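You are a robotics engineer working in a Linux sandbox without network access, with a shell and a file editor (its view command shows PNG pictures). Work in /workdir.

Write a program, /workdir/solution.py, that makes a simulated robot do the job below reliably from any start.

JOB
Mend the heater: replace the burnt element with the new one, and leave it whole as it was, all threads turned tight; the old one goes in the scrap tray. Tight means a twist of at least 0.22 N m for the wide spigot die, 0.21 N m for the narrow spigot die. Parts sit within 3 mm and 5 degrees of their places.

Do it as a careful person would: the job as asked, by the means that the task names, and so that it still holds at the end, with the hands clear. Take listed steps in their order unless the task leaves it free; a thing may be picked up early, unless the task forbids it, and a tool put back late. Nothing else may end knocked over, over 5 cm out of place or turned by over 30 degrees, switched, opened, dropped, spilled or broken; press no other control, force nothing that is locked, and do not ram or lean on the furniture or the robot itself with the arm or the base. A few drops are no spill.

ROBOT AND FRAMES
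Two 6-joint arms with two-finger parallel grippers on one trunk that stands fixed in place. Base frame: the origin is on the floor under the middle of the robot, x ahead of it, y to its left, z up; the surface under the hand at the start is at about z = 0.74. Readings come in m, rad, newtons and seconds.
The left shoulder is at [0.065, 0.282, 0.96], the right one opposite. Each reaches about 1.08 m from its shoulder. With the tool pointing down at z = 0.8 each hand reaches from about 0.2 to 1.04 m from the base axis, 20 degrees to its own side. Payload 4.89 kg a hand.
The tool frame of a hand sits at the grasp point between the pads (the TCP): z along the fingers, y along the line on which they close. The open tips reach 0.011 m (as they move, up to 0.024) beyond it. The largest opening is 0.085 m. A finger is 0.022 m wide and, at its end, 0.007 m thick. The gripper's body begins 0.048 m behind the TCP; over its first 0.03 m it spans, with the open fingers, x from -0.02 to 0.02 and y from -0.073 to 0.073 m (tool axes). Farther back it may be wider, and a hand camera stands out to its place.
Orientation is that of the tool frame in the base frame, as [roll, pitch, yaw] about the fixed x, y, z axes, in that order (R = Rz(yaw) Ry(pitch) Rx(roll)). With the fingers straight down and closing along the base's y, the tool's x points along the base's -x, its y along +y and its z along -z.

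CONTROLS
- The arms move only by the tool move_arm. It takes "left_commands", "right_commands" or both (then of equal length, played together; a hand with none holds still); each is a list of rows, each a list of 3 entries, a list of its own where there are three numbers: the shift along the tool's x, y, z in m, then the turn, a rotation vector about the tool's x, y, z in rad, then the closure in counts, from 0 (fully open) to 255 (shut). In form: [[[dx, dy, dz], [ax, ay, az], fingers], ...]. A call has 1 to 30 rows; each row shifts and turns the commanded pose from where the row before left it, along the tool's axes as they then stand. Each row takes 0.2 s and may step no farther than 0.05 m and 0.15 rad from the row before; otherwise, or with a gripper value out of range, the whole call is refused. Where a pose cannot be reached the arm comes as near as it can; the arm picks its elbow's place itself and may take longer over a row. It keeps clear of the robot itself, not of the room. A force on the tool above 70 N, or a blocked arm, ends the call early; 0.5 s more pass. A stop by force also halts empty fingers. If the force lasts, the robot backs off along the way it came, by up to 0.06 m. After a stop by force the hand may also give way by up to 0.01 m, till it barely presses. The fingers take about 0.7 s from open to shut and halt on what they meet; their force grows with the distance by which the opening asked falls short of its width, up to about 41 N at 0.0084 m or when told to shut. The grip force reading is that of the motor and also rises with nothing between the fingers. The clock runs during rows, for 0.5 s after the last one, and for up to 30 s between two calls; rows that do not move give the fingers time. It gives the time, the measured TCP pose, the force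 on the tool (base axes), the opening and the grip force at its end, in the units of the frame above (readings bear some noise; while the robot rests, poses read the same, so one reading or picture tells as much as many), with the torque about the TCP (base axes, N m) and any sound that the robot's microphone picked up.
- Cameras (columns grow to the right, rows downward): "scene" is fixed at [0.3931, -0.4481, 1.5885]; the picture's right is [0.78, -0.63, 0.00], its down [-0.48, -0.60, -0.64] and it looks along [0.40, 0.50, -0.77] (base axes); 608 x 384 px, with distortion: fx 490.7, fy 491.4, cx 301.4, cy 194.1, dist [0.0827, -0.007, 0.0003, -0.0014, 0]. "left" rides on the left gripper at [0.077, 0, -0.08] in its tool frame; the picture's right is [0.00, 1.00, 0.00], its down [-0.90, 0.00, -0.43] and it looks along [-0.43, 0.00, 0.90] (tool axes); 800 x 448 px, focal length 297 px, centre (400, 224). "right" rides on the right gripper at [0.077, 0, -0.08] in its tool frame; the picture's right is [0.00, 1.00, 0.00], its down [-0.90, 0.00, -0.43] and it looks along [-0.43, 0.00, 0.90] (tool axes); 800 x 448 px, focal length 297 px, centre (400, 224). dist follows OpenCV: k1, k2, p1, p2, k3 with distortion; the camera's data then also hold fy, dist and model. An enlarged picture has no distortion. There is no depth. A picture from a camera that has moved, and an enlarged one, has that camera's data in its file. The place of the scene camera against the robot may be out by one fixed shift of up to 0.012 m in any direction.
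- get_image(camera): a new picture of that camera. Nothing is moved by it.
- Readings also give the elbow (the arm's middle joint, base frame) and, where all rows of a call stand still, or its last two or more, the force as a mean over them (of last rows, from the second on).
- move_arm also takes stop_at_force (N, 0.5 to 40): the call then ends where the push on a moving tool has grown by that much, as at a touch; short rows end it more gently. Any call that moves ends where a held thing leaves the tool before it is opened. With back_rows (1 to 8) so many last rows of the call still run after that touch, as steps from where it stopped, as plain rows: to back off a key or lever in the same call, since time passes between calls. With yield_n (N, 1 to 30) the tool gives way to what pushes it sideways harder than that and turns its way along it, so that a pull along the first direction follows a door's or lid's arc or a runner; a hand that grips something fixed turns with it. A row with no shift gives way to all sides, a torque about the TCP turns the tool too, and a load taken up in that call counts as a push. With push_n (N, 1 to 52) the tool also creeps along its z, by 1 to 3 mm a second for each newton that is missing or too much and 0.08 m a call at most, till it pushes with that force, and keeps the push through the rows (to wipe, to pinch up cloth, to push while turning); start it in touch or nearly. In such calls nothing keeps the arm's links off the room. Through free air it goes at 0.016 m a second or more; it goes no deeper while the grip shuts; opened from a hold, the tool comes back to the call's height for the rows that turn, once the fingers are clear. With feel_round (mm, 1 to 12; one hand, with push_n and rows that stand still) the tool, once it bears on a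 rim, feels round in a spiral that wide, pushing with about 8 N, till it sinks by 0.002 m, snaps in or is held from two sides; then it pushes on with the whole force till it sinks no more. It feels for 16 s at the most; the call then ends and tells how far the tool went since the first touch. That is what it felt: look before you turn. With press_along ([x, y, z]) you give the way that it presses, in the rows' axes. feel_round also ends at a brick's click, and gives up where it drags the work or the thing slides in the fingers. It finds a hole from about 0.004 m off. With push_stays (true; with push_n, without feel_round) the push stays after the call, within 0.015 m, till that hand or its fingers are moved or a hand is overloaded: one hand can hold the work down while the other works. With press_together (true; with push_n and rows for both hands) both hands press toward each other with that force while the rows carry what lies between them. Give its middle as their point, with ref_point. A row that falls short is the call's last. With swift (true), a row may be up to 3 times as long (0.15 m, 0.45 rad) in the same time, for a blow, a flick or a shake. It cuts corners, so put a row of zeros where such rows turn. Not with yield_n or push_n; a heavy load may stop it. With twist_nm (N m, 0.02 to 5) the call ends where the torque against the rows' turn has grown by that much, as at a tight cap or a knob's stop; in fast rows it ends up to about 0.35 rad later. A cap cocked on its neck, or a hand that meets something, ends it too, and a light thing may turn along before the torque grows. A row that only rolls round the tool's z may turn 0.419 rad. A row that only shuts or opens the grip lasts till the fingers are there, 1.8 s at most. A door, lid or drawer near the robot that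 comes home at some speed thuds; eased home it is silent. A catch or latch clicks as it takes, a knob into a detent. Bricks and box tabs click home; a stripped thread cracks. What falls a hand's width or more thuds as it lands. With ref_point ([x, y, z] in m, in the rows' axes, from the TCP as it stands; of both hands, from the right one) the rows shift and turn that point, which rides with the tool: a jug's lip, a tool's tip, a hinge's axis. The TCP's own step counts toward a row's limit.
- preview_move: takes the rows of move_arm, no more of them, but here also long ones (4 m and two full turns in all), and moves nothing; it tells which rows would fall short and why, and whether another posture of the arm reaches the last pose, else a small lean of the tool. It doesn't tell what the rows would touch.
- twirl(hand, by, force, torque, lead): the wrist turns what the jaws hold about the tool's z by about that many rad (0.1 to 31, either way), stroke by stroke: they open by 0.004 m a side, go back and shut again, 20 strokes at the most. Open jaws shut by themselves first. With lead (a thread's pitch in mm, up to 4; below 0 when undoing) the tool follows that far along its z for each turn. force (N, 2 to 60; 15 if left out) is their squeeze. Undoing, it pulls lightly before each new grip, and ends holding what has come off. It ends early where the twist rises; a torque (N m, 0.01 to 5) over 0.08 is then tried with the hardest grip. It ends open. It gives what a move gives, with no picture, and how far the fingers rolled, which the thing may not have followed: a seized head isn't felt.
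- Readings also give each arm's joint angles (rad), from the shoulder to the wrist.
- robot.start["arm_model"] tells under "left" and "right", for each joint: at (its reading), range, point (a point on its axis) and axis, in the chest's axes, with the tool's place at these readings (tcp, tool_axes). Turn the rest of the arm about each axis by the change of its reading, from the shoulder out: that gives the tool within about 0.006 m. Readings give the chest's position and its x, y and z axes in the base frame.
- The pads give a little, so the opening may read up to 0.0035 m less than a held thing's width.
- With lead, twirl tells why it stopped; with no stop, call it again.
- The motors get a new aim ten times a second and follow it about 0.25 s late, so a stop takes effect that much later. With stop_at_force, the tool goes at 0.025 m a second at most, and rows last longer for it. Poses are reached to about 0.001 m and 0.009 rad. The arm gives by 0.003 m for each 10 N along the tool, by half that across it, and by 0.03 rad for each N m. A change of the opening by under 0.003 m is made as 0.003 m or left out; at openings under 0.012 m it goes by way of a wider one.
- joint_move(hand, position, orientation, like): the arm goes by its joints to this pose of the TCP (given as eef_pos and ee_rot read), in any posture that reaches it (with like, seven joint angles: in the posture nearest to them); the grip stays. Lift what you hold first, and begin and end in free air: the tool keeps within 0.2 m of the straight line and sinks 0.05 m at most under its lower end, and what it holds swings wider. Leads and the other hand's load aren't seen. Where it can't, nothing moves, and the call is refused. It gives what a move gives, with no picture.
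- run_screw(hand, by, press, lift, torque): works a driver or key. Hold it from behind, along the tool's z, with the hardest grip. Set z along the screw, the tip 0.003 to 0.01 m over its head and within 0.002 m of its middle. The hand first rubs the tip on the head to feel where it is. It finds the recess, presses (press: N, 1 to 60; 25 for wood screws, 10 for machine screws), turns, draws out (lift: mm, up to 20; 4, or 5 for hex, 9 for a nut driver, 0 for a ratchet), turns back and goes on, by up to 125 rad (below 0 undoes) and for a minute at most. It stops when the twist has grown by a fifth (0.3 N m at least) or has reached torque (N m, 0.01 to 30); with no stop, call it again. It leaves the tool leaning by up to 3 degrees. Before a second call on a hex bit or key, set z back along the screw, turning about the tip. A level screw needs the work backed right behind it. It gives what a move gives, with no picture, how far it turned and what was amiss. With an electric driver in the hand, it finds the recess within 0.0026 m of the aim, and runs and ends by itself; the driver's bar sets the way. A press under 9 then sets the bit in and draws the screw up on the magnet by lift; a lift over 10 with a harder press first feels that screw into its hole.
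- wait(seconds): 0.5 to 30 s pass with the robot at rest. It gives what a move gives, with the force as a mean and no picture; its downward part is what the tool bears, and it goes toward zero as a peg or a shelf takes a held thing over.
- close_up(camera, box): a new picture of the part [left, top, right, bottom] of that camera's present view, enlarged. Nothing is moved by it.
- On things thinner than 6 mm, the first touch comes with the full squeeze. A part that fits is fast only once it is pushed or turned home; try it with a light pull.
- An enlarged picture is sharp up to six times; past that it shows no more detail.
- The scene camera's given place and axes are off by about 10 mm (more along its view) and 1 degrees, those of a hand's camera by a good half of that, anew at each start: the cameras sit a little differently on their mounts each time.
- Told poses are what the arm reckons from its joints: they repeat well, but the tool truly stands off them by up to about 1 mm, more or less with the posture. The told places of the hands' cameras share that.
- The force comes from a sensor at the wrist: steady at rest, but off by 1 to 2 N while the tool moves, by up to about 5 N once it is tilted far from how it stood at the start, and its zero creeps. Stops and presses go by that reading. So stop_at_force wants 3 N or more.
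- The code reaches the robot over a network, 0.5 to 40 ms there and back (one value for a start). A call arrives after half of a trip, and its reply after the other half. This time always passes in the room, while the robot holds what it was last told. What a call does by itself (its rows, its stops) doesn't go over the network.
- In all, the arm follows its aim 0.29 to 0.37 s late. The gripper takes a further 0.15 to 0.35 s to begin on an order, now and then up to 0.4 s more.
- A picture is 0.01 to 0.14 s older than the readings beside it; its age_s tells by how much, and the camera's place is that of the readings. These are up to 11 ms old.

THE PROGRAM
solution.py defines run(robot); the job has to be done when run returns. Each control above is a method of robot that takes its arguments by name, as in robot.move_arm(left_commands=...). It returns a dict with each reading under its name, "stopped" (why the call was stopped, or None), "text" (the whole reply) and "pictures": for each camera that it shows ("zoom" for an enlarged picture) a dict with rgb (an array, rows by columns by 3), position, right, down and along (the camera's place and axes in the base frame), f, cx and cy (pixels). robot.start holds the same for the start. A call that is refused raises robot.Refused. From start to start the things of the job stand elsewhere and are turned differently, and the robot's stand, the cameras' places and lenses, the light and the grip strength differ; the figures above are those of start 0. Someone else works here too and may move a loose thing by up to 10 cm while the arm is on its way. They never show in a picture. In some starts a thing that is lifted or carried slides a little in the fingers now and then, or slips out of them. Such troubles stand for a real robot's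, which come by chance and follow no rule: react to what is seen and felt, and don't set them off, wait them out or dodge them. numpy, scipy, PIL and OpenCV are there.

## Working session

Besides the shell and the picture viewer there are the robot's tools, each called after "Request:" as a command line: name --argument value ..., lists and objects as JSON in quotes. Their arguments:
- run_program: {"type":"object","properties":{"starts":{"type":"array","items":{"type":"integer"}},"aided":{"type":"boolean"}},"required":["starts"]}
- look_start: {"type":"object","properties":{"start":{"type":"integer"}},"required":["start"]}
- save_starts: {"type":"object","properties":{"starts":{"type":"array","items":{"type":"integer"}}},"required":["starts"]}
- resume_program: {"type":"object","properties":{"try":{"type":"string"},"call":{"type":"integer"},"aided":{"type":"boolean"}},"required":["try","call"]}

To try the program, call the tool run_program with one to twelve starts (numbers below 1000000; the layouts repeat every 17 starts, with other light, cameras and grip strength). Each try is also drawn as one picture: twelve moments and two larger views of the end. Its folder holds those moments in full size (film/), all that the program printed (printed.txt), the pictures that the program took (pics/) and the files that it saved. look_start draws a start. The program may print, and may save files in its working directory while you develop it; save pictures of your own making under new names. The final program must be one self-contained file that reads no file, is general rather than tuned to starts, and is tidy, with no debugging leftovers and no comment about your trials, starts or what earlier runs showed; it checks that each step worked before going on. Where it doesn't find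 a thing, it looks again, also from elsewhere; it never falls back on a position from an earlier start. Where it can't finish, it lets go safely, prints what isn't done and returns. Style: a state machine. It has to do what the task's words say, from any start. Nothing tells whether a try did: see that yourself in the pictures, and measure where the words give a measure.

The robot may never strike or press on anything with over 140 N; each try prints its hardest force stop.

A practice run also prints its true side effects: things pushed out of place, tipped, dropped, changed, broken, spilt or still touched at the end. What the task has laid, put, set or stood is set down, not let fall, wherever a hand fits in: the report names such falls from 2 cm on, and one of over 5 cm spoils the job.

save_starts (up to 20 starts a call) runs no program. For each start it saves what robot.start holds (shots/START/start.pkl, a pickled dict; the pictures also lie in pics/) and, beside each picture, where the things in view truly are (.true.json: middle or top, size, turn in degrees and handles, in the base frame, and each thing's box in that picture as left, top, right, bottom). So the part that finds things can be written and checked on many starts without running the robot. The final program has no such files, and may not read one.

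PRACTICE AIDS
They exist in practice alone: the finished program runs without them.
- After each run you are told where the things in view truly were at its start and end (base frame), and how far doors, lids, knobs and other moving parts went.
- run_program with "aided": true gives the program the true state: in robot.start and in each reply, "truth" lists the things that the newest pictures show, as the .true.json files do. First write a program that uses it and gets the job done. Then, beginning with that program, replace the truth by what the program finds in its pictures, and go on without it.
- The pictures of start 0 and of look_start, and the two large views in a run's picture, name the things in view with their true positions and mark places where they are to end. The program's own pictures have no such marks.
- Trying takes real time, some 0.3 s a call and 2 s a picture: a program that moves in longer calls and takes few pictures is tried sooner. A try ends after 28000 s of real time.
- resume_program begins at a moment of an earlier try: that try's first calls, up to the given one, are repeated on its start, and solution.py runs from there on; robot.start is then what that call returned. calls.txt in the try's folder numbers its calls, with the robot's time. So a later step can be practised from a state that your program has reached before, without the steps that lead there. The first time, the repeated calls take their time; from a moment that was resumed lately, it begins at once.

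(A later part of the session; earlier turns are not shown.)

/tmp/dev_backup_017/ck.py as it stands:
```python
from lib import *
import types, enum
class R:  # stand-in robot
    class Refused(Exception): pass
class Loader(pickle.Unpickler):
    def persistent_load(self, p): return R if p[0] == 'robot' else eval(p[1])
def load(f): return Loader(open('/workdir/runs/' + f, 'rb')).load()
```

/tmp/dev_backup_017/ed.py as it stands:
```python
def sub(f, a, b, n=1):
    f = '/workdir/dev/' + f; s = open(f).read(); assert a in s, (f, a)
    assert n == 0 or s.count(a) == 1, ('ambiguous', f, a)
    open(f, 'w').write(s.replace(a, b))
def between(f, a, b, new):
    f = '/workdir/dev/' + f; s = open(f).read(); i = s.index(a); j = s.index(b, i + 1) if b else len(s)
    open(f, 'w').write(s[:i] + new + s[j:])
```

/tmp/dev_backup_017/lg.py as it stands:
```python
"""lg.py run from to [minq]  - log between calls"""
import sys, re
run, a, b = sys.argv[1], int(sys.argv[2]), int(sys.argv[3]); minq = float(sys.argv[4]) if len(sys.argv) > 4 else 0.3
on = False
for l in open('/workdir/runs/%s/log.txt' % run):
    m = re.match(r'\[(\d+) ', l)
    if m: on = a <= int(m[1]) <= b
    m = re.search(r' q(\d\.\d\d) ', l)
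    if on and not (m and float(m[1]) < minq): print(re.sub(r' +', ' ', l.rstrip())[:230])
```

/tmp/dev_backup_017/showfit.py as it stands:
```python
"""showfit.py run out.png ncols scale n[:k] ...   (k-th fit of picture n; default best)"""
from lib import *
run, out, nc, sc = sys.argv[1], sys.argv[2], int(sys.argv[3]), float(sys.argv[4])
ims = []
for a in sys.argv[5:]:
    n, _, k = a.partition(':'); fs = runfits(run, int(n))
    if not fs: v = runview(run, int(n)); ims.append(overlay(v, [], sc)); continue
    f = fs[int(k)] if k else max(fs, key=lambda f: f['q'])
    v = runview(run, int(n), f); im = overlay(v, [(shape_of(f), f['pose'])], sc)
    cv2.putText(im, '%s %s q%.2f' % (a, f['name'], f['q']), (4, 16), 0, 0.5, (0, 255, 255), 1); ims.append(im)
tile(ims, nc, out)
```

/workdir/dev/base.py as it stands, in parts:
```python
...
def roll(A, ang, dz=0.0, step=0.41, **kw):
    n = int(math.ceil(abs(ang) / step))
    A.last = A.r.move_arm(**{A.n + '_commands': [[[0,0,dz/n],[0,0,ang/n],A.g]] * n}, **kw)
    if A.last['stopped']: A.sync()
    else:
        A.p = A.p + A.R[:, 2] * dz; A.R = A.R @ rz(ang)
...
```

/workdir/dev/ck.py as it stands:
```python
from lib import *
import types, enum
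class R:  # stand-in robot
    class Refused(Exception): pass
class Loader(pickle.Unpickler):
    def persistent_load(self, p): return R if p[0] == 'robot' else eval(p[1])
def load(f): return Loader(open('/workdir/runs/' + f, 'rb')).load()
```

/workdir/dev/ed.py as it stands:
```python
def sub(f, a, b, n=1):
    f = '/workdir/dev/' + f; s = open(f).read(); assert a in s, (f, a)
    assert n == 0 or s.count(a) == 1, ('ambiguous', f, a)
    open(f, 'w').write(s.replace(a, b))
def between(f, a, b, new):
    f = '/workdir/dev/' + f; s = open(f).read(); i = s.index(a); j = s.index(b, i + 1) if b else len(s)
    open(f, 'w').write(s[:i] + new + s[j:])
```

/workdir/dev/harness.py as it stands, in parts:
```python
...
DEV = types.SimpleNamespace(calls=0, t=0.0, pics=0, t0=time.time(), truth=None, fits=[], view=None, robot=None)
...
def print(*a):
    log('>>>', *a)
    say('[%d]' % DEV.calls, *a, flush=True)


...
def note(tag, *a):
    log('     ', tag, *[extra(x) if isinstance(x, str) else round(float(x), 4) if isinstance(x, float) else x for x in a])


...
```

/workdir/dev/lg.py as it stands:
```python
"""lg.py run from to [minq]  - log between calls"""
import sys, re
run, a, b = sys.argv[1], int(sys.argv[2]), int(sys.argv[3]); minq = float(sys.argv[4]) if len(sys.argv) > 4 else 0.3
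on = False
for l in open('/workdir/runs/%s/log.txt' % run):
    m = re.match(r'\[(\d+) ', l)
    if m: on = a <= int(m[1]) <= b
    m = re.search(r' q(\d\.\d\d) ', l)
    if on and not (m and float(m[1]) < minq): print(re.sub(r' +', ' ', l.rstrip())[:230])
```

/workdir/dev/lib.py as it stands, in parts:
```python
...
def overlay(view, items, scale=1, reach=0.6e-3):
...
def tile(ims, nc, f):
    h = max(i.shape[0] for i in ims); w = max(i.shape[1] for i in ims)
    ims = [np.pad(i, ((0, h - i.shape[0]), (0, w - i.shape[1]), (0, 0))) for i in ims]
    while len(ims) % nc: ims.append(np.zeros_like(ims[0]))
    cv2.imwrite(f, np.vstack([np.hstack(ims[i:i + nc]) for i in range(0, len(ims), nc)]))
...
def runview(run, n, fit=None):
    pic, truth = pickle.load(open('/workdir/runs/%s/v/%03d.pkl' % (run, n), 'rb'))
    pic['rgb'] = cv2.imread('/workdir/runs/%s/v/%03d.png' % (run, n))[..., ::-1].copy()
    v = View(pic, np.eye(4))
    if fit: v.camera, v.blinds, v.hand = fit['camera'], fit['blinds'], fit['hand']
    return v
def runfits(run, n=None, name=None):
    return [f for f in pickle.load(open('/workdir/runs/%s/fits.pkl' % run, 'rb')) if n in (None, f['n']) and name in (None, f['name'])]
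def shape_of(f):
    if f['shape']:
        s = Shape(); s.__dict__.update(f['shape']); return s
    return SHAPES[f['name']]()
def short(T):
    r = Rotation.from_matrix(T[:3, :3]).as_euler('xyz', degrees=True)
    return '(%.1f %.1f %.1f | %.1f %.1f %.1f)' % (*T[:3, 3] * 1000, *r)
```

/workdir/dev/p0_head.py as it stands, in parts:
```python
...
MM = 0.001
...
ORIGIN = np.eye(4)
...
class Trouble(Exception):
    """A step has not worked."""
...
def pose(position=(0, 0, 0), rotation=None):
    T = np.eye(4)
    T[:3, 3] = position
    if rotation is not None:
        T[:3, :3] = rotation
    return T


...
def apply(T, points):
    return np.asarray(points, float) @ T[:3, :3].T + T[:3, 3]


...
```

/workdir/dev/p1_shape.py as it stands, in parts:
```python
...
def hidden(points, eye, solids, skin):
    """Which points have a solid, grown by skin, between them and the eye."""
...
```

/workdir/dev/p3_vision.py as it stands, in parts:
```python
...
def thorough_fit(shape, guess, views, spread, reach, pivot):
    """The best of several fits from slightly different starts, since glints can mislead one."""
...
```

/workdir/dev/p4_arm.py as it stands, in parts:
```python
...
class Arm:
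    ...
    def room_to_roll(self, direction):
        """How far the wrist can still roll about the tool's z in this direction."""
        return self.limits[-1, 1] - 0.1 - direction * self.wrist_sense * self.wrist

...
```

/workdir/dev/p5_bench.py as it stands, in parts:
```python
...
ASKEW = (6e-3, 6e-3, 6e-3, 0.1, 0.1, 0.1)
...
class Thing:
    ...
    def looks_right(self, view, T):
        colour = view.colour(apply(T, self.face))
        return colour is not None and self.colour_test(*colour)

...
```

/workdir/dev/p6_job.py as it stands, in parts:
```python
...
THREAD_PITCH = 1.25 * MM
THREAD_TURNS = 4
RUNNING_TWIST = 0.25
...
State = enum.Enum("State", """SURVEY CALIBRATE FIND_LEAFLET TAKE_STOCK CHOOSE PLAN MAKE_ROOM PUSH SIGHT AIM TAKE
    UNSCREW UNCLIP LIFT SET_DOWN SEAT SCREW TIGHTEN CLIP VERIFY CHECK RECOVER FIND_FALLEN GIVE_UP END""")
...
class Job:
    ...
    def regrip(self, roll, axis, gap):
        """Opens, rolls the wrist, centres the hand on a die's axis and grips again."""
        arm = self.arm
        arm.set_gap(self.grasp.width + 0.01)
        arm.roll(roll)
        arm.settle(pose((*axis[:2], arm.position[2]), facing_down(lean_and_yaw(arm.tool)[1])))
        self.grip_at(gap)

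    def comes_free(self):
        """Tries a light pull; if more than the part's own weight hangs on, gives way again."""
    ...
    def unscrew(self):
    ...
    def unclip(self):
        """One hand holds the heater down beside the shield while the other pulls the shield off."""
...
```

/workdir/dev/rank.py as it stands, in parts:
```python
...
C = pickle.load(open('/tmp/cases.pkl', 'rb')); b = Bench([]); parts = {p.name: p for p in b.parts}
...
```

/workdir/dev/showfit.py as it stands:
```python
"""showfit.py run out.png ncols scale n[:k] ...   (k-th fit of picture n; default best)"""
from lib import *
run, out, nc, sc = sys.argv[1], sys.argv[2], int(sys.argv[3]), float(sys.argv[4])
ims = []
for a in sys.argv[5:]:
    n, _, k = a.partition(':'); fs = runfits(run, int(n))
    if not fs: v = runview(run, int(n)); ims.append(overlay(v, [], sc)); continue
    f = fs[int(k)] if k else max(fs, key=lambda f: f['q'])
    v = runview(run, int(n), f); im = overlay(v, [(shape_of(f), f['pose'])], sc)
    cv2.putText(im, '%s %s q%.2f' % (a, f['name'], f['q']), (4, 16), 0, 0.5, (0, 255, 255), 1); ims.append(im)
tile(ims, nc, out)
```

Request:
resume_program --try "036_start402" --call 135

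```text
start 402: the program ran to its end; ended at 297 s after 14 calls; force stops 0; side effects: rw narrow is still touched; picture: runs/037_start402/film.png
truly, at the start (base frame, m): element middle [0.791, -0.267, 0.76], turned -47.0 degrees; flat plate half middle [0.734, 0.013, 0.799], turned -90.0 degrees; perforated heat shield middle [0.734, -0.078, 0.799], turned -90.0 degrees; wide spigot die middle [0.734, -0.01, 0.819], turned -90.0 degrees; narrow spigot die middle [0.734, 0.056, 0.819], turned -90.0 degrees; scrap top [0.649, -0.253, 0.754], turned -90.0 degrees; scrap tray middle [0.649, -0.253, 0.762], turned -90.0 degrees; grooved plate half middle [0.734, -0.009, 0.797], turned -90.0 degrees; rework kit board middle [0.744, -0.008, 0.765], turned -90.0 degrees
truly, at the end (base frame, m): element middle [0.791, -0.267, 0.76], turned -47.0 degrees; flat plate half middle [0.734, 0.013, 0.799], turned -90.0 degrees; perforated heat shield middle [0.734, -0.078, 0.799], turned -90.0 degrees; wide spigot die middle [0.734, -0.01, 0.819], turned -90.0 degrees; narrow spigot die middle [0.734, 0.057, 0.831], turned -66.0 degrees; burnt element middle [0.734, -0.002, 0.796], turned -90.0 degrees; scrap top [0.649, -0.253, 0.754], turned -90.0 degrees; grooved plate half middle [0.734, -0.009, 0.797], turned -90.0 degrees; rework kit board middle [0.744, -0.008, 0.765], turned -90.0 degrees; rework kit leaflet middle [1.017, -0.004, 0.873], turned -90.0 degrees; scrap tray middle [0.649, -0.253, 0.762], turned -90.0 degrees
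[135] start z 844.7 wrist 0.32 F [0.8 0.4 1. ] twist 0.00 gap 0.0294
[136] free True
[136] after pull z 847.9 wrist 0.32 F [ 0.   0.6 -0.5] twist -0.01 gap 0.0294
[137] in z 847.4 wrist 0.02 F [-0.6  0.1 -0.6] twist 0.00 gap 0.0294
[138] in z 847.3 wrist -0.28 F [-0.4  0.7 -0.3] twist -0.01 gap 0.0294
[139] in z 847.0 wrist -0.58 F [-0.2  0.7  0.1] twist -0.03 gap 0.0294
[140] in z 847.6 wrist -0.89 F [0.2 0.3 0.1] twist -0.01 gap 0.0294
[141] out z 847.4 wrist -0.58 F [-0.5  0.5 -0.4] twist -0.01 gap 0.0294
[142] out z 847.4 wrist -0.28 F [-0.1  0.1 -0.6] twist -0.01 gap 0.0294
[143] out z 847.7 wrist 0.02 F [-0.2  0.6 -0.5] twist -0.02 gap 0.0294
[144] out z 847.4 wrist 0.32 F [ 0.   0.4 -0.4] twist -0.02 gap 0.0294
[145] out z 847.8 wrist 0.62 F [ 0.1  0.3 -0.4] twist -0.02 gap 0.0294
[146] out z 847.6 wrist 0.92 F [ 0.   0.5 -0.4] twist -0.02 gap 0.0294
[147] out z 848.3 wrist 1.22 F [-1.   0.5  0.1] twist -0.01 gap 0.0294
[148] out z 848.0 wrist 1.51 F [ 0.3  0.2 -0.8] twist -0.02 gap 0.0294
[149] free True
[149] after pull z 851.8 wrist 1.51 F [ 0.1  1.  -0.5] twist -0.02 gap 0.0294
[149] done: calls 149 sim 297.0 real 365
```

```bash
cd /workdir/dev; python3 - <<'E'
from ed import *
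between('p6_job.py', '    def unscrew(self):', '    def unclip(', '''    def unscrew(self):
        """Undoes the die stroke by stroke. At the top of its thread it may refuse to turn, but can be lifted off."""
        arm, part = self.arm, self.part
        if not part.fastened and self.comes_free():
            return State.LIFT
        turns = 0
        for _ in range(9):
            stroke = arm.room_to_roll(-1)
            blocked = arm.roll(-stroke, THREAD_PITCH) or abs(self.twist) > RUNNING_TWIST
            note('stroke', stroke, self.twist)  #DEV
            turns += stroke / (2 * math.pi)
            if (blocked or turns > THREAD_TURNS + 0.1 or not part.fastened) and self.comes_free():
                return State.LIFT
            if blocked:
                raise Trouble(f"the {part.name} does not turn")
            self.regrip(arm.room_to_roll(1), part.pose[:3, 3], 0)
        raise Trouble(f"the {part.name} does not come off its thread")

''')
E
cat /tmp/r1.txt /tmp/bash_jobs.1000/48a770d9bbc5/stdout; top -bn1 | head -12; free -m
```

```text
68 036_start408 heat shield (782.4 -37.1 791.0 | -27.3 0.2 94.1) 30000 50s
1 017_start1 heat shield (615.6 -40.3 770.0 | -179.7 0.2 90.2) 30000 42s
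2 017_start11 narrow die (732.9 58.7 812.1 | 13.8 26.7 138.0) 30000 25s
7 017_start14 wide die (687.1 175.5 771.7 | -179.8 87.1 147.6) 30000 31s
8 017_start7 flat plate (684.2 40.8 793.5 | 0.7 -0.1 90.8) 30000 100s
9 017_start7 flat plate (621.3 183.7 779.2 | -8.1 17.5 89.4) 30000 77s
38 034_start125 new element (685.2 -29.5 786.9 | 0.4 -0.2 89.4) 30000 366s
39 034_start126 new element (684.9 -28.4 785.8 | -0.0 -1.7 90.3) 30000 301s
42 034_start131 burnt element (883.2 -56.2 787.0 | -0.6 -2.4 88.5) 30000 350s
44 034_start216 new element (885.6 -28.5 788.1 | -2.9 -0.8 89.9) 30000 330s
top - 11:29:47 up  5:58,  0 users,  load average: 1.00, 1.29, 1.15
Tasks: 83 total, 2 running, 81 sleep, 0 d-sleep, 0 stopped, 0 zombie
%Cpu(s): 50.0 us,  2.4 sy,  0.0 ni, 47.6 id,  0.0 wa,  0.0 hi,  0.0 si,  0.0 st 
MiB Mem :   3984.7 total,   3086.8 free,    748.0 used,    445.8 buff/cache     
MiB Swap:      0.0 total,      0.0 free,      0.0 used.   3236.7 avail Mem 

  PID USER      PR  NI    VIRT    RES    SHR S  %CPU  %MEM     TIME+ COMMAND
 8720 agent     20   0  773352 378616  55712 R  98.6   9.3  17:17.49 python3.13
    1 root      10 -10   66852  14064  10116 S   0.0   0.3   3:17.04 process_a+
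    2 root      20   0       0      0      0 S   0.0   0.0   0:00.00 kthreadd
    3 root      20   0       0      0      0 S   0.0   0.0   0:00.00 pool_work+
    4 root       0 -20       0      0      0 I   0.0   0.0   0:00.00 kworker/R+
               total        used        free      shared  buff/cache   available
Mem:            3984         748        3086          13         445        3236
Swap:              0           0           0
```

```bash
cd /workdir; python3 dev/lg.py 036_start409 372 440 0.3 | cut -c1-170 | head -60; python3 dev/lg.py 036_start400 243 251 0.3 | cut -c1-170 | head -12;  python3 dev/lg.py 036_start405 220 227 0.3 | cut -c1-170 | head -12
```

```text
[372 t603 r958] TAKE heat shield HEATER right
>>> TAKE: the heat shield is not before the fingers
[377 t607 r962] RECOVER heat shield HEATER right
[380 t612 r965] TAKE_STOCK heat shield HEATER right
 fit p71 heat shield LEVEL q0.88 s1.00 (619.7 21.5 750.3 | -0.0 -0.0 90.7) d=[ 0.7 -0.4 0.2 -0.2 -0.1 11.4] col=[175 186 181]
 fit p72,73 heat shield LEVEL q0.86 s0.99 (619.7 21.5 749.9 | -0.0 -0.0 90.7) d=[ 0. -0. -0.2 -0.2 -0. 1.4] col=[144 153 142]
[387 t620 r974] CHOOSE heat shield HEATER right
[387 t620 r974] PLAN heat shield MAT right
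[387 t620 r975] AIM heat shield MAT right
 fit p74,75 heat shield LEVEL q0.87 s0.85 (620.0 21.9 750.3 | -0.0 0.0 90.6) d=[ 0.4 -0.3 0.2 -0.1 0. -1.9] col=[117 126 121]
 fit p74,75 heat shield ASKEW q0.36 s0.84 (622.7 21.7 780.1 | 174.1 -5.9 90.7) d=[ 0.1 3. -7.8 -102.8 102.1 5.9] col=[104 112 109]
[392 t630 r986] TAKE heat shield MAT right
 fit p76 heat shield BETWEEN_PADS q0.88 s0.78 (620.0 21.9 750.0 | -0.0 0.0 90.6) d=[ 0. -0.1 -0.3 -0.4 0.3 -0.4] col=[64 70 65]
 fit p77 heat shield BETWEEN_PADS q0.82 s0.54 (619.7 21.2 750.1 | -0.0 0.0 90.5) d=[-0.7 0.3 -0.2 -0.2 0.5 -2.4] col=[60 64 59]
[403 t643 r1000] LIFT heat shield MAT right
 free? 0.1
 fit p78 heat shield IN_GRIP q0.75 s0.82 (620.3 20.8 785.8 | 0.0 0.1 90.5) d=[-0.3 -0.2 -0.1 1.1 0.3 -0.7] col=[60 65 59]
 fit p78 heat shield SLID q0.75 s0.82 (620.2 20.8 785.8 | 0.3 0.2 90.5) d=[-0.3 -0.1 -0.1 5.7 2.4 -0. ] col=[59 64 60]
[406 t646 r1009] SET_DOWN heat shield MAT right
 fit p79 heat shield IN_GRIP q0.72 s0.83 (581.0 -7.7 784.9 | -0.1 0.1 90.9) d=[ 0.2 -0.3 -0.1 0.1 -0. -1.7] col=[57 60 57]
 fit p79 heat shield SLID q0.72 s0.83 (580.9 -7.7 784.9 | 0.2 0.0 90.9) d=[ 0.2 -0.2 -0.2 4.2 -0.2 -0.8] col=[57 60 58]
[414 t659 r1029] VERIFY heat shield MAT right
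 fit p80,81 heat shield LEVEL q0.83 s0.97 (579.5 -7.4 749.9 | 0.0 0.0 90.5) d=[-0. 1.2 -0.2 0.1 0. -3.8] col=[100 107 102]
[418 t662 r1037] TAKE_STOCK heat shield MAT right
[418 t662 r1037] CHOOSE heat shield MAT right
[418 t662 r1037] PLAN heat shield HEATER right
[418 t662 r1037] SIGHT heat shield HEATER right
 fit p82 heater IN_FIXTURE q0.35 s1.00 (683.7 40.9 780.1 | -0.0 -0.0 92.6) d=[ 2.3 1.6 0. -0. -0. 35.7] col=[193 188 176]
 fit p82 heater IN_FIXTURE q0.38 s1.00 (682.8 41.2 780.1 | -0.0 -0.0 92.0) d=[ -0.3 0.7 0. -0. -0. -28.1] col=[192 187 174]
>>> SIGHT: the heater does not look as it should
[421 t669 r1044] RECOVER heat shield HEATER right
[422 t672 r1046] TAKE_STOCK heat shield HEATER right
[422 t672 r1046] CHOOSE heat shield HEATER right
[422 t672 r1047] PLAN heat shield HEATER right
[422 t672 r1047] SIGHT heat shield HEATER right
 fit p83 heater IN_FIXTURE q0.38 s0.74 (684.1 37.2 780.1 | -0.0 0.0 89.9) d=[ -1.4 1.2 0. -0. 0. -11. ] col=[241 236 227]
 fit p83 heater IN_FIXTURE q0.37 s0.74 (682.5 37.9 780.1 | -0.0 0.0 91.3) d=[-1.6 2.7 -0. -0. 0. 39.3] col=[233 228 218]
>>> SIGHT: the heater does not look as it should
[424 t678 r1054] RECOVER heat shield HEATER right
[425 t681 r1056] TAKE_STOCK heat shield HEATER right
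[425 t681 r1056] CHOOSE heat shield HEATER right
[425 t681 r1056] PLAN heat shield HEATER right
[425 t681 r1056] SIGHT heat shield HEATER right
 fit p84 heater IN_FIXTURE q0.40 s0.73 (682.4 38.2 780.1 | -0.0 0.0 91.3) d=[-0.4 2.9 -0. -0. 0. 12.1] col=[242 236 227]
 fit p84 heater IN_FIXTURE q0.38 s0.74 (682.4 37.9 780.1 | -0.0 0.0 91.2) d=[-1.6 2.8 0. -0. 0. 38.5] col=[241 236 228]
>>> SIGHT: the heater does not look as it should
[427 t683 r1060] RECOVER heat shield HEATER right
[428 t687 r1062] TAKE_STOCK heat shield HEATER right
[428 t687 r1062] CHOOSE heat shield HEATER right
[428 t687 r1062] PLAN heat shield HEATER right
[428 t687 r1062] SIGHT heat shield HEATER right
 fit p85 heater IN_FIXTURE q0.42 s0.96 (682.6 40.3 780.1 | -0.0 0.0 91.3) d=[ 1.7 2.7 0. -0. 0. 13.7] col=[209 205 193]
[430 t693 r1067] PLAN heat shield HEATER right
[430 t693 r1067] AIM heat shield HEATER right
 fit p86,87 heat shield LEVEL q0.89 s0.97 (579.7 -7.6 749.6 | 0.0 0.0 90.5) d=[-0.2 -0.2 -0.5 0.3 0.1 -0.4] col=[197 211 210]
[435 t698 r1073] TAKE heat shield HEATER right
 fit p88 heat shield BETWEEN_PADS q0.91 s1.00 (579.8 -7.5 749.6 | 0.0 0.0 90.5) d=[ 0.1 -0.1 0. 0.1 0.5 -0.3] col=[83 90 91]
 fit p89 heat shield BETWEEN_PADS q0.88 s0.90 (579.0 -7.3 749.8 | 0.1 0.0 90.6) d=[0.3 0.7 0.3 0.6 0.6 2.5] col=[51 56 55]
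[245 t448 r808] LIFT flat plate MAT left
 free? 2.2
 !! call 247 stopped in row 5 (left hand): the held thing left the tool; the commanded pose is now the measured one
>>> LIFT: the flat plate cannot be made out in the fingers
[248 t451 r819] RECOVER flat plate MAT left
[250 t457 r823] FIND_FALLEN flat plate MAT left
 fit p39 flat plate LEVEL q0.37 s0.60 (787.2 49.0 750.0 | -0.0 -0.0 -78.0) d=[-1.8 2.8 -0. -0. -0. 31.7] col=[240 243 246]
 fit p39 flat plate ASKEW q0.33 s0.61 (786.5 47.0 751.4 | -0.2 0.8 -79.4) d=[ 0. 1.8 1.4 -3.6 14.6 6.5] col=[242 246 250]
 fit p38,39,40 flat plate ASKEW q0.75 s1.00 (784.9 41.0 794.2 | -0.0 0.2 90.5) d=[-0.3 -0.1 4.2 -0.4 2.8 -6.7] col=[200 207 206]
 fit p41,42 flat plate ASKEW q0.72 s1.00 (784.9 41.1 794.0 | 0.3 0.1 90.6) d=[ 0.1 0. -0.1 6. -1.8 0.8] col=[152 156 154]
 fit p43,44 heat shield LEVEL q0.85 s1.00 (681.5 -35.4 749.6 | -0.0 -0.0 90.1) d=[ 0. -0.3 -0.4 -0.1 -0.2 -1.2] col=[128 143 139]
 fit p45,46 narrow die LEVEL q0.71 s1.00 (708.2 175.4 749.9 | 0.0 0.0 0.0) d=[ 0.1 -0.2 -0.1 0.1 0. 0. ] col=[52 52 50]
[221 t411 r736] LIFT heat shield MAT right
 free? 1.2
 fit p37 heat shield IN_GRIP q0.81 s0.90 (735.6 -28.3 834.1 | 0.0 0.0 91.2) d=[-0.3 -0.2 -0.1 0.3 0.3 0.2] col=[120 145 152]
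[224 t414 r741] SET_DOWN heat shield MAT right
 !! call 225 stopped in row 8 (right hand): the held thing left the tool; the commanded pose is now the measured one
>>> SET_DOWN: the right hand was stopped on its way
[225 t417 r746] RECOVER heat shield MAT right
[227 t420 r749] FIND_FALLEN heat shield MAT right
 fit p38 heat shield LEVEL q0.87 s1.00 (688.6 -132.6 750.2 | 0.0 -0.0 91.5) d=[-1.8 -1.3 0.1 0. -0. 26.3] col=[234 249 253]
 fit p39,40 heat shield LEVEL q0.82 s1.00 (688.6 -132.8 749.6 | -0.0 -0.0 91.7) d=[-0.2 -0.1 -0.5 -0.1 -0.1 2.8] col=[155 182 175]
```

```bash
cd /workdir/dev; grep -h "heater  *IN_FIX" ../runs/036_start409/log.txt | sed 's/  */ /g' | cut -c1-100; python3 showfit.py 036_start409 /tmp/o.png 2 1 67 82 83 85
```

```text
 fit p20 heater IN_FIXTURE q0.81 s0.81 (684.1 40.4 780.2 | 0.0 0.0 90.1) d=[1.6 0.3 0. 0. 0. 5.4] co
 fit p25 heater IN_FIXTURE q0.82 s1.00 (684.4 40.2 780.2 | 0.0 0.0 90.3) d=[-0.2 -0.3 0. 0. 0. 2.7] 
 fit p30 heater IN_FIXTURE q0.82 s1.00 (684.9 38.5 780.1 | 0.0 0.0 90.8) d=[-1.7 -0.5 -0. 0. 0. 9. ]
 fit p35 heater IN_FIXTURE q0.83 s1.00 (684.4 40.4 780.2 | -0.0 -0.0 90.9) d=[ 1.9 0.5 -0. -0. -0. 1
 fit p42 heater IN_FIXTURE q0.81 s0.69 (684.8 38.9 780.1 | -0.0 -0.0 90.7) d=[-1.5 -0.4 -0. -0. -0. 
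 fit p49 heater IN_FIXTURE q0.72 s0.61 (684.9 38.7 780.1 | -0.0 -0.0 90.7) d=[-0.2 -0.1 0. -0. -0. 0
 fit p58 heater IN_FIXTURE q0.86 s1.00 (684.2 40.1 780.2 | -0.0 -0.0 91.0) d=[ 1.4 0.7 -0. -0. -0. 4
 fit p67 heater IN_FIXTURE q0.66 s1.00 (685.3 38.6 780.1 | -0.0 -0.0 90.6) d=[-1.5 -1.1 0. -0. -0. -
 fit p82 heater IN_FIXTURE q0.35 s1.00 (683.7 40.9 780.1 | -0.0 -0.0 92.6) d=[ 2.3 1.6 0. -0. -0. 35
 fit p82 heater IN_FIXTURE q0.38 s1.00 (682.8 41.2 780.1 | -0.0 -0.0 92.0) d=[ -0.3 0.7 0. -0. -0. -
 fit p82 heater IN_FIXTURE q0.10 s0.92 (684.4 26.2 780.1 | -0.0 -0.0 94.0) d=[-3.3 -0.7 -0. -0. -0. 
 fit p82 heater IN_FIXTURE q0.17 s0.90 (684.9 18.6 780.1 | -0.0 0.0 94.1) d=[ 1.2 0.6 0. -0. 0. 8.5]
 fit p82 heater IN_FIXTURE q0.15 s0.90 (690.6 14.5 780.1 | -0.0 -0.0 89.9) d=[-1. 0.6 -0. -0. -0. 15
 fit p82 heater IN_FIXTURE q0.14 s1.00 (682.7 55.7 780.1 | -0.0 0.0 92.6) d=[ 2.3 0.6 0. -0. 0. -17.
 fit p82 heater IN_FIXTURE q0.10 s0.97 (692.3 63.8 780.1 | 0.0 0.0 87.1) d=[-1.7 0.7 -0. 0. 0. 6.3] 
 fit p83 heater IN_FIXTURE q0.38 s0.74 (684.1 37.2 780.1 | -0.0 0.0 89.9) d=[ -1.4 1.2 0. -0. 0. -11
 fit p83 heater IN_FIXTURE q0.37 s0.74 (682.5 37.9 780.1 | -0.0 0.0 91.3) d=[-1.6 2.7 -0. -0. 0. 39.
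 fit p83 heater IN_FIXTURE q0.18 s0.76 (683.0 21.0 780.1 | 0.0 0.0 92.5) d=[ -2.6 -1.4 0. 0. 0. -18.
 fit p83 heater IN_FIXTURE q0.14 s0.77 (684.0 12.2 780.1 | -0.0 -0.0 93.3) d=[ 0.8 1.4 0. -0. -0. -4
 fit p83 heater IN_FIXTURE q0.11 s0.69 (682.4 63.5 780.1 | 0.0 -0.0 92.6) d=[ -1.9 1.2 0. 0. -0. -18
 fit p83 heater IN_FIXTURE q0.06 s0.72 (657.3 37.5 780.1 | -0.0 0.0 90.9) d=[-1.9 0.1 0. -0. 0. -7.6
 fit p83 heater IN_FIXTURE q0.07 s0.78 (654.5 20.6 780.1 | -0.0 0.0 93.8) d=[-2.6 3.1 0. -0. 0. 4.4]
 fit p84 heater IN_FIXTURE q0.40 s0.73 (682.4 38.2 780.1 | -0.0 0.0 91.3) d=[-0.4 2.9 -0. -0. 0. 12.
 fit p84 heater IN_FIXTURE q0.38 s0.74 (682.4 37.9 780.1 | -0.0 0.0 91.2) d=[-1.6 2.8 0. -0. 0. 38.5
 fit p84 heater IN_FIXTURE q0.13 s0.77 (684.0 12.4 780.1 | -0.0 -0.0 93.4) d=[ 1. 1.4 0. -0. -0. -2.
 fit p84 heater IN_FIXTURE q0.12 s0.69 (682.1 63.4 780.1 | -0.0 -0.0 92.6) d=[ -1.9 1.6 0. -0. -0. -
 fit p84 heater IN_FIXTURE q0.06 s0.72 (657.4 37.4 780.1 | -0.0 -0.0 91.2) d=[-2. 0. 0. -0. -0. -2.4
 fit p84 heater IN_FIXTURE q0.07 s0.76 (694.8 10.0 780.1 | -0.0 0.0 87.1) d=[ 0.5 0.4 -0. -0. 0. 7.1
 fit p84 heater IN_FIXTURE q0.05 s0.78 (655.7 21.2 780.1 | -0.0 0.0 93.6) d=[-2.1 1.9 0. -0. 0. 0.1]
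 fit p85 heater IN_FIXTURE q0.42 s0.96 (682.6 40.3 780.1 | -0.0 0.0 91.3) d=[ 1.7 2.7 0. -0. 0. 13.7
 fit p94 heater IN_FIXTURE q0.73 s1.00 (683.8 40.3 780.2 | 0.0 -0.0 90.0) d=[ 0. -1.3 0. 0. -0. -23.
 fit p103 heater IN_FIXTURE q0.64 s0.99 (683.9 40.5 780.2 | 0.0 -0.0 89.3) d=[ 0.2 -0. -0. 0. -0. -1
 fit p116 heater IN_FIXTURE q0.71 s1.00 (684.0 39.1 780.1 | 0.0 -0.0 88.8) d=[-1.4 -0.1 -0. 0. -0. -
```

View /tmp/o.png

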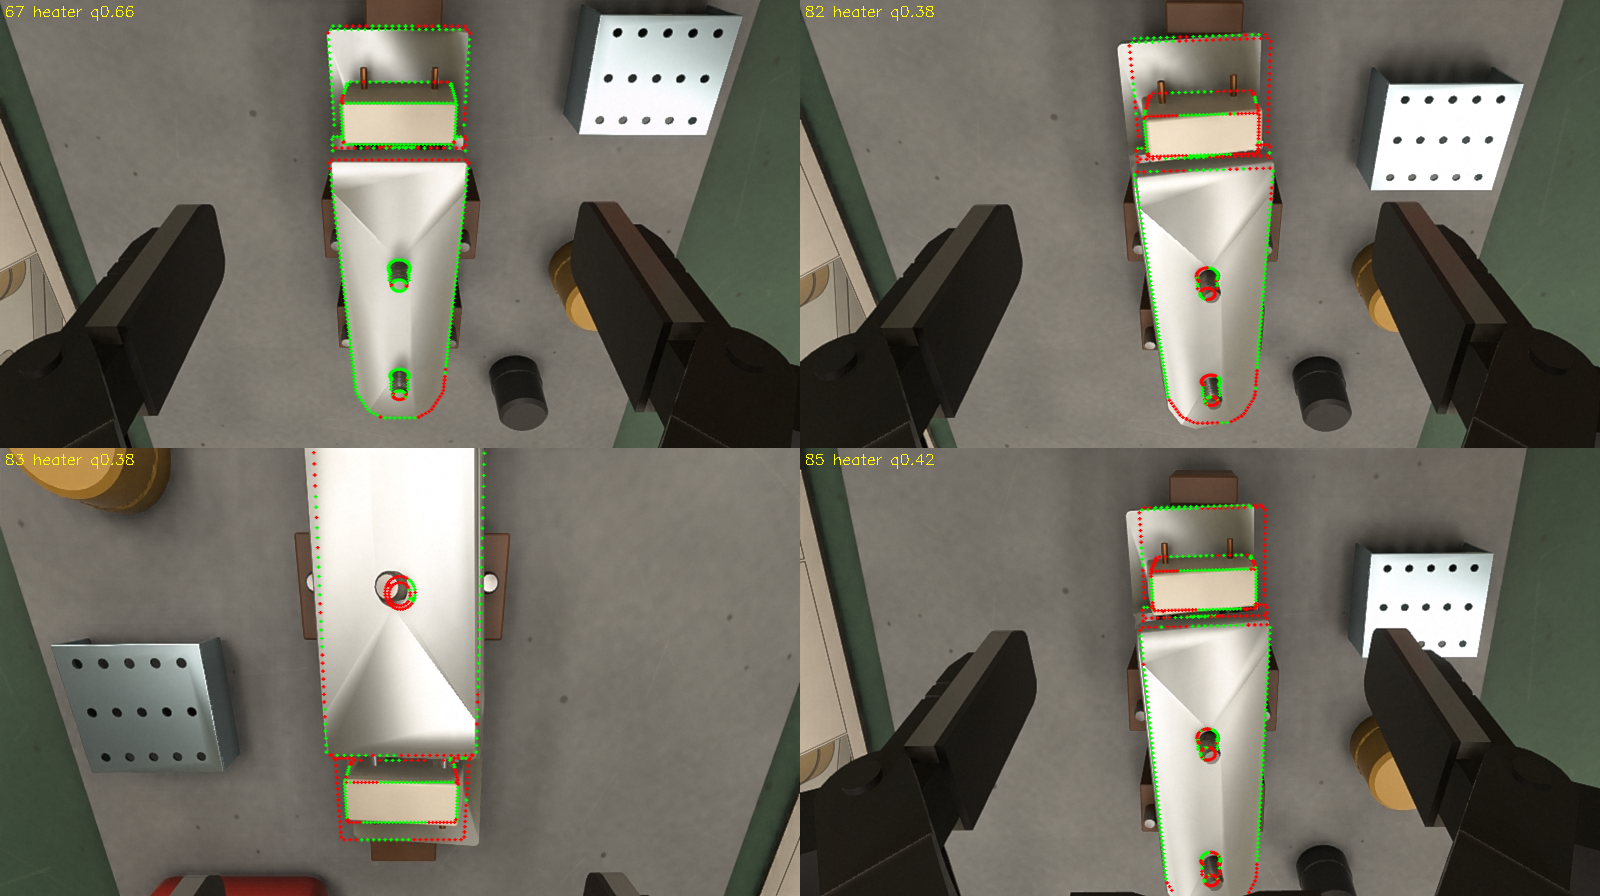

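```bash
cd /workdir/dev; cat > /tmp/a.py <<'E'
import sys; sys.path.insert(0,'/workdir/dev')
from ck import *
run='036_start409'
f=runfits(run,82)[0]; sh=shape_of(f)
for n in (67,68,69,70,71,72,74,75,76,77,78,82,83,85,94):
    g=runfits(run,n)
    if not g: continue
    v=runview(run,n,g[0]); v.blinds=v.hand
    ft=thorough_fit(sh,f['guess'],[v],ASKEW,5*MM,ORIGIN)
    print(n,short(ft.pose),'%.2f %.2f'%(ft.quality,ft.share))
job,*_=load(run+'/ck/392_TAKE.pkl'); print(job.grasp[1:], short(job.part.pose@job.grasp.tool))
tile([overlay(runview(run,n),[],0.6) for n in (70,71,74,76,77,78)],3,'/tmp/o.png')
E
python3 /tmp/a.py
```

```text
67 (685.6 38.7 780.2 | -0.8 -0.2 90.5) 0.68 1.00
68 (685.3 38.6 780.1 | 0.0 0.0 90.6) 0.00 0.00
69 (685.3 38.6 780.1 | 0.0 0.0 90.6) 0.00 0.00
70 (685.3 38.6 780.1 | 0.0 0.0 90.6) 0.00 0.00
71 (684.8 38.7 780.4 | -1.1 -0.5 91.0) 0.71 0.77
72 (685.3 38.6 780.1 | 0.0 0.0 90.6) 0.00 0.00
74 (686.7 39.4 781.7 | -3.3 -1.0 90.3) 0.81 0.14
75 (686.1 39.1 780.8 | -2.9 0.3 90.6) 0.65 0.12
76 (685.1 39.7 779.3 | 0.1 2.0 91.2) 0.68 0.10
77 (685.2 38.6 780.2 | -0.0 0.1 90.5) 0.00 0.07
78 (683.0 38.9 780.9 | -0.6 -0.2 91.3) 0.37 0.08
82 (686.9 38.8 784.3 | -10.1 0.7 92.1) 0.76 1.00
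83 (686.8 39.0 784.0 | -11.4 0.7 91.9) 0.74 0.72
85 (686.7 38.9 784.3 | -9.5 0.7 92.1) 0.73 0.96
94 (683.9 40.7 780.3 | -0.2 -0.4 90.0) 0.32 1.00
(0.052000000000000005, 0.065, np.float64(0.022), 0, 90, 12) (620.0 21.9 779.2 | 180.0 -0.0 0.6)
```

View /tmp/o.png

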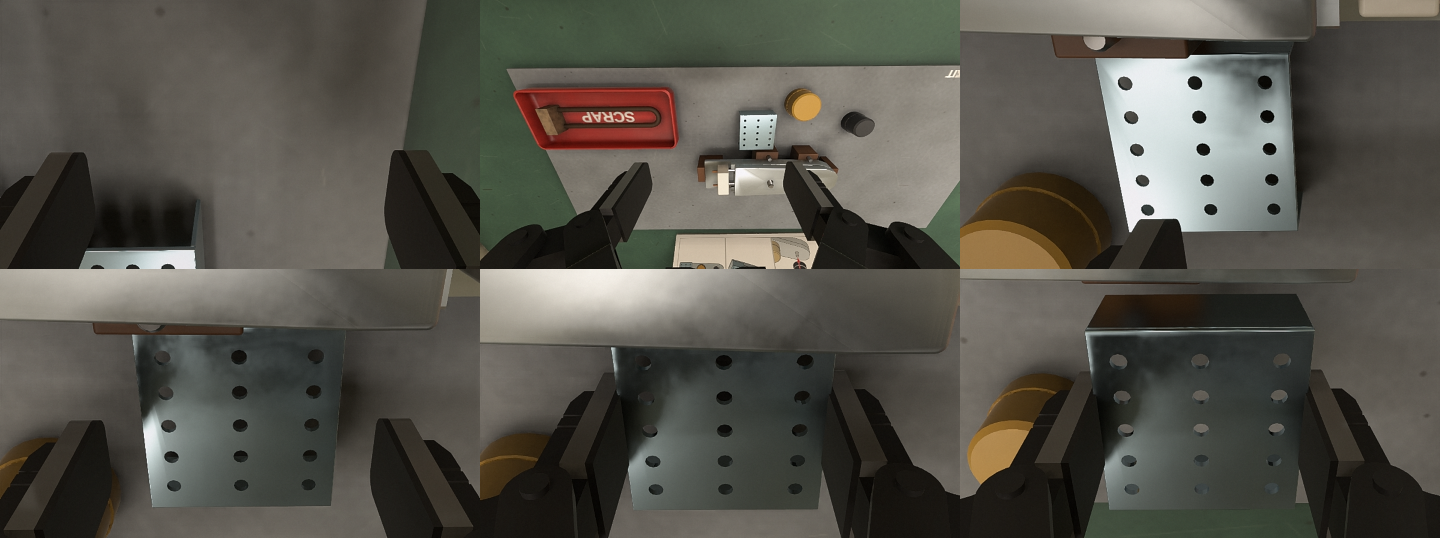

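```bash
cd /workdir/dev; cat > /tmp/a.py <<'E'
import sys; sys.path.insert(0,'/workdir/dev')
from ck import *
run='036_start409'
f=runfits(run,82)[0]; sh=shape_of(f); ims=[]
for n in (73,74,75,76,77,78,79,80,81):
    g=runfits(run,n); v=runview(run,n,g[0]); v.blinds=v.hand
    ims.append(overlay(v,[(sh,f['guess'])],0.6))
tile(ims,3,'/tmp/o.png')
E
python3 /tmp/a.py; sed -n 380,421p ../runs/036_start409/calls.txt | tr '\n' ';'; ls ../runs/036_start409/film
```

```text
380 612.0 s move_arm;381 613.2 s move_arm;382 616.5 s move_arm;383 616.6 s get_image;384 619.1 s move_arm;385 619.1 s close_up;386 620.1 s move_arm;387 620.2 s close_up;388 623.6 s move_arm;389 629.2 s move_arm;390 629.3 s close_up;391 630.5 s move_arm;392 630.6 s close_up;393 633.9 s move_arm;394 634.7 s move_arm;395 635.5 s move_arm;396 636.3 s move_arm;397 636.4 s close_up;398 638.7 s move_arm;399 639.5 s move_arm;400 640.4 s move_arm;401 641.2 s move_arm;402 643.2 s move_arm;403 643.2 s close_up;404 644.8 s move_arm;405 646.2 s move_arm;406 646.3 s close_up;407 650.2 s move_arm;408 650.2 s close_up;409 651.6 s move_arm;410 652.4 s move_arm;411 653.3 s move_arm;412 656.9 s move_arm;413 658.1 s move_arm;414 659.1 s move_arm;415 660.7 s move_arm;416 660.8 s close_up;417 661.8 s move_arm;418 661.9 s close_up;419 665.3 s move_arm;420 668.6 s move_arm;421 668.7 s close_up;00_0s.png
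01_52s.png
02_97s.png
03_122s.png
04_172s.png
05_252s.png
06_348s.png
07_480s.png
08_665s.png
09_779s.png
10_910s.png
11_1016s.png
```

View /tmp/o.png

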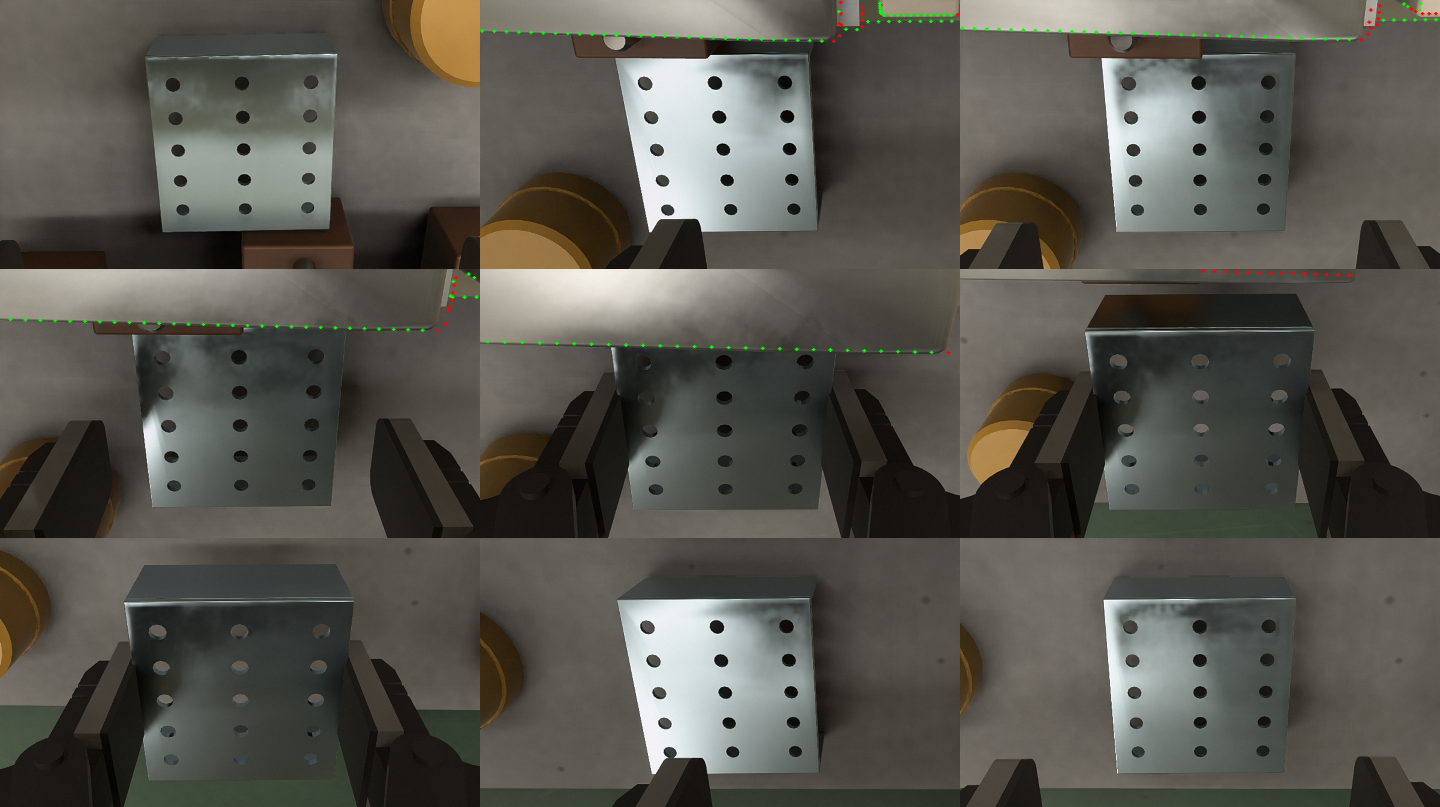

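```bash
cd /workdir/dev; cat /tmp/bash_jobs.1000/48a770d9bbc5/stdout; cat > rank2.py <<'E'
from rank import *
for i in map(int, sys.argv[1:]):
    if not os.path.exists('/tmp/found%d.pkl' % i): continue
    found, true = pickle.load(open('/tmp/found%d.pkl' % i, 'rb'))
    c = C[i]; p = parts[c['name']]; vs = [runview(c['run'], f['n'], f) for f in c['views']]
    tree = cKDTree(apply(true, p.shape.points)); out = []
    for mode in ('now', 'seen'):
        tried, hits = [], []
        for k, (s, T) in enumerate(found[:6000]):
            points = apply(T, p.shape.points[::10])
            if not any(p.looks_right(v, T) for v in vs) or any(np.linalg.norm(points - o, axis=1).max() < 0.012 for o in tried): continue
            if mode == 'seen' and np.mean([hidden(points, v.eye, v.blinds, 0).mean() for v in vs]) > 0.4: continue
            tried.append(points)
            d = max(tree.query(points)[0].max(), cKDTree(apply(T, p.shape.points)).query(tree.data[::10])[0].max())
            if d < 0.008: hits.append((len(tried), k, round(float(s), 2)))
            if len(tried) > 300 or len(hits) >= 2: break
        out.append((mode, hits))
    print(i, p.name, 'top %.2f' % found[0][0], out, flush=True)
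E
python3 rank2.py 68 1 2 7 8 9 38 39 42 44 45 52 56 58 60
```

```text
39 034_start126 new element (684.9 -28.4 785.8 | -0.0 -1.7 90.3) 30000 301s
42 034_start131 burnt element (883.2 -56.2 787.0 | -0.6 -2.4 88.5) 30000 350s
44 034_start216 new element (885.6 -28.5 788.1 | -2.9 -0.8 89.9) 30000 330s
68 heat shield top 0.60 [('now', []), ('seen', [])]
1 heat shield top 0.60 [('now', [(30, 159, 0.53)]), ('seen', [(12, 159, 0.53)])]
2 narrow die top 0.65 [('now', [(1, 0, 0.65), (4, 4, 0.63)]), ('seen', [(1, 0, 0.65), (4, 4, 0.63)])]
7 wide die top 0.60 [('now', [(14, 45, 0.49), (16, 48, 0.48)]), ('seen', [(14, 45, 0.49), (16, 48, 0.48)])]
8 flat plate top 0.64 [('now', [(1, 0, 0.64)]), ('seen', [(1, 0, 0.64)])]
9 flat plate top 0.65 [('now', [(1, 0, 0.65)]), ('seen', [(1, 0, 0.65)])]
38 new element top 0.53 [('now', [(1, 0, 0.53)]), ('seen', [(1, 0, 0.53)])]
39 new element top 0.53 [('now', [(8, 12, 0.52)]), ('seen', [(8, 12, 0.52)])]
42 burnt element top 0.50 [('now', [(1, 0, 0.5), (3, 2, 0.49)]), ('seen', [(1, 0, 0.5), (3, 2, 0.49)])]
44 new element top 0.53 [('now', [(1, 0, 0.53)]), ('seen', [(1, 0, 0.53)])]
```

```bash
cd /workdir/dev; kill -- -$(cat /tmp/bash_jobs.1000/48a770d9bbc5/pid); sed -n 1,108p p1_shape.py
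```

```text
# ---------------------------------------------------------------- shapes

class Shape:
    """Edges, round rods and convex solids of a rigid thing. Built in mm, kept in m."""

    def __init__(self):
        self.points = np.zeros((0, 3))
        self.tangents = np.zeros((0, 3))
        self.radii = np.zeros(0)
        self.solids = []
        self.corners = np.zeros((0, 3))
        self.labels = []  #DEV

    def _add(self, points, tangents, radius=0.0):
        self.points = np.vstack([self.points, points * MM])
        self.tangents = np.vstack([self.tangents, unit(tangents)])
        self.radii = np.r_[self.radii, np.full(len(points), radius * MM)]
        self.labels += [len(set(self.labels))] * len(points)  #DEV

    def line(self, a, b, radius=0.0, step=2.5):
        """A straight edge, or with a radius the two outlines of a rod."""
        a, b = np.array(a, float), np.array(b, float)
        n = max(1, round(np.linalg.norm(b - a) / step))
        points = a + np.outer((np.arange(n) + 0.5) / n, b - a)
        for r in {radius, -radius}:
            self._add(points, np.tile(b - a, (n, 1)), r)

    def rim(self, corners, z, closed=True, step=2.5):
        corners = [(x, y, z) for x, y in corners]
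        for a, b in zip(corners, corners[1:] + corners[:closed]):
            self.line(a, b, step=step)

    def arc(self, x, y, z, r, start=0.0, sweep=2 * math.pi, radius=0.0, step=2.0):
        n = max(8, round(r * sweep / step))
        a = start + sweep * (np.arange(n) + 0.5) / n
        c, s, zero = np.cos(a), np.sin(a), np.zeros(n)
        for side in {radius, -radius}:
            self._add(np.c_[x + r * c, y + r * s, zero + z], np.c_[-s, c, zero], side)

    def prism(self, corners, low, high):
        """A convex solid over an anticlockwise outline; it hides the edges behind it."""
        a = np.array(corners, float) * MM
        d = unit(np.roll(a, -1, 0) - a)
        normals = np.c_[d[:, 1], -d[:, 0], np.zeros(len(a))]
        sides = np.c_[normals, (normals[:, :2] * a).sum(1)]
        self.solids.append(np.vstack([sides, [0, 0, 1, high * MM], [0, 0, -1, -low * MM]]))
        for z in (low, high):
            self.corners = np.vstack([self.corners, np.c_[a, np.full(len(a), z * MM)]])
        return self

    def block(self, corners, low, high):
        """A prism with all its edges."""
        corners = [tuple(c) for c in corners]
        for z in (low, high):
            self.rim(corners, z, step=6)
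        for x, y in corners:
            self.line((x, y, low), (x, y, high), step=6)
        self.prism(corners, low, high)

    def post(self, x, y, r, low, high):
        a = np.arange(16) * math.pi / 8
        self.prism(np.c_[x + r * np.cos(a), y + r * np.sin(a)], low, high)

    def join(self, other, T):
        self.points = np.vstack([self.points, apply(T, other.points)])
        self.tangents = np.vstack([self.tangents, other.tangents @ T[:3, :3].T])
        self.radii = np.r_[self.radii, other.radii]
        self.solids += other.solids_at(T)
        self.corners = np.vstack([self.corners, apply(T, other.corners)])
        self.labels += [l + 100 * (1 + max(self.labels + [-100]) // 100) for l in other.labels]  #DEV
        return self

    def solids_at(self, T):
        return [move_solid(T, s) for s in self.solids]

    def resting(self, rotation):
        """The pose with this rotation that has the shape's lowest corner at z = 0."""
        return pose(-Z * (self.corners @ rotation[2]).min(), rotation)

    def seen_from(self, eye):
        """The edge points for an eye at this place in the shape's own frame."""
        sight = eye - self.points
        sight -= self.tangents * (sight * self.tangents).sum(1, keepdims=True)
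        sine = np.abs(self.radii) / np.maximum(np.linalg.norm(sight, axis=1), 0.03)
        sight = unit(sight)
        across = np.cross(self.tangents, sight) * (self.radii * np.sqrt(1 - sine ** 2))[:, None]
        return self.points + across + sight * (np.abs(self.radii) * sine)[:, None]


def move_solid(T, planes):
    normals = planes[:, :3] @ T[:3, :3].T
    return np.c_[normals, planes[:, 3] + normals @ T[:3, 3]]


def hidden(points, eye, solids, skin):
    """Which points have a solid, grown by skin, between them and the eye."""
    out = np.zeros(len(points), bool)
    for planes in solids:
        outside = points @ planes[:, :3].T - planes[:, 3] - skin
        rate = (eye - points) @ planes[:, :3].T
        t = -outside / np.where(np.abs(rate) < 1e-9, 1e-9, rate)
        enter = np.where(rate < 0, t, 0.0).max(1).clip(0)
        leave = np.where(rate >= 0, t, 1.0).min(1).clip(None, 1)
        out |= enter < leave
    return out
```

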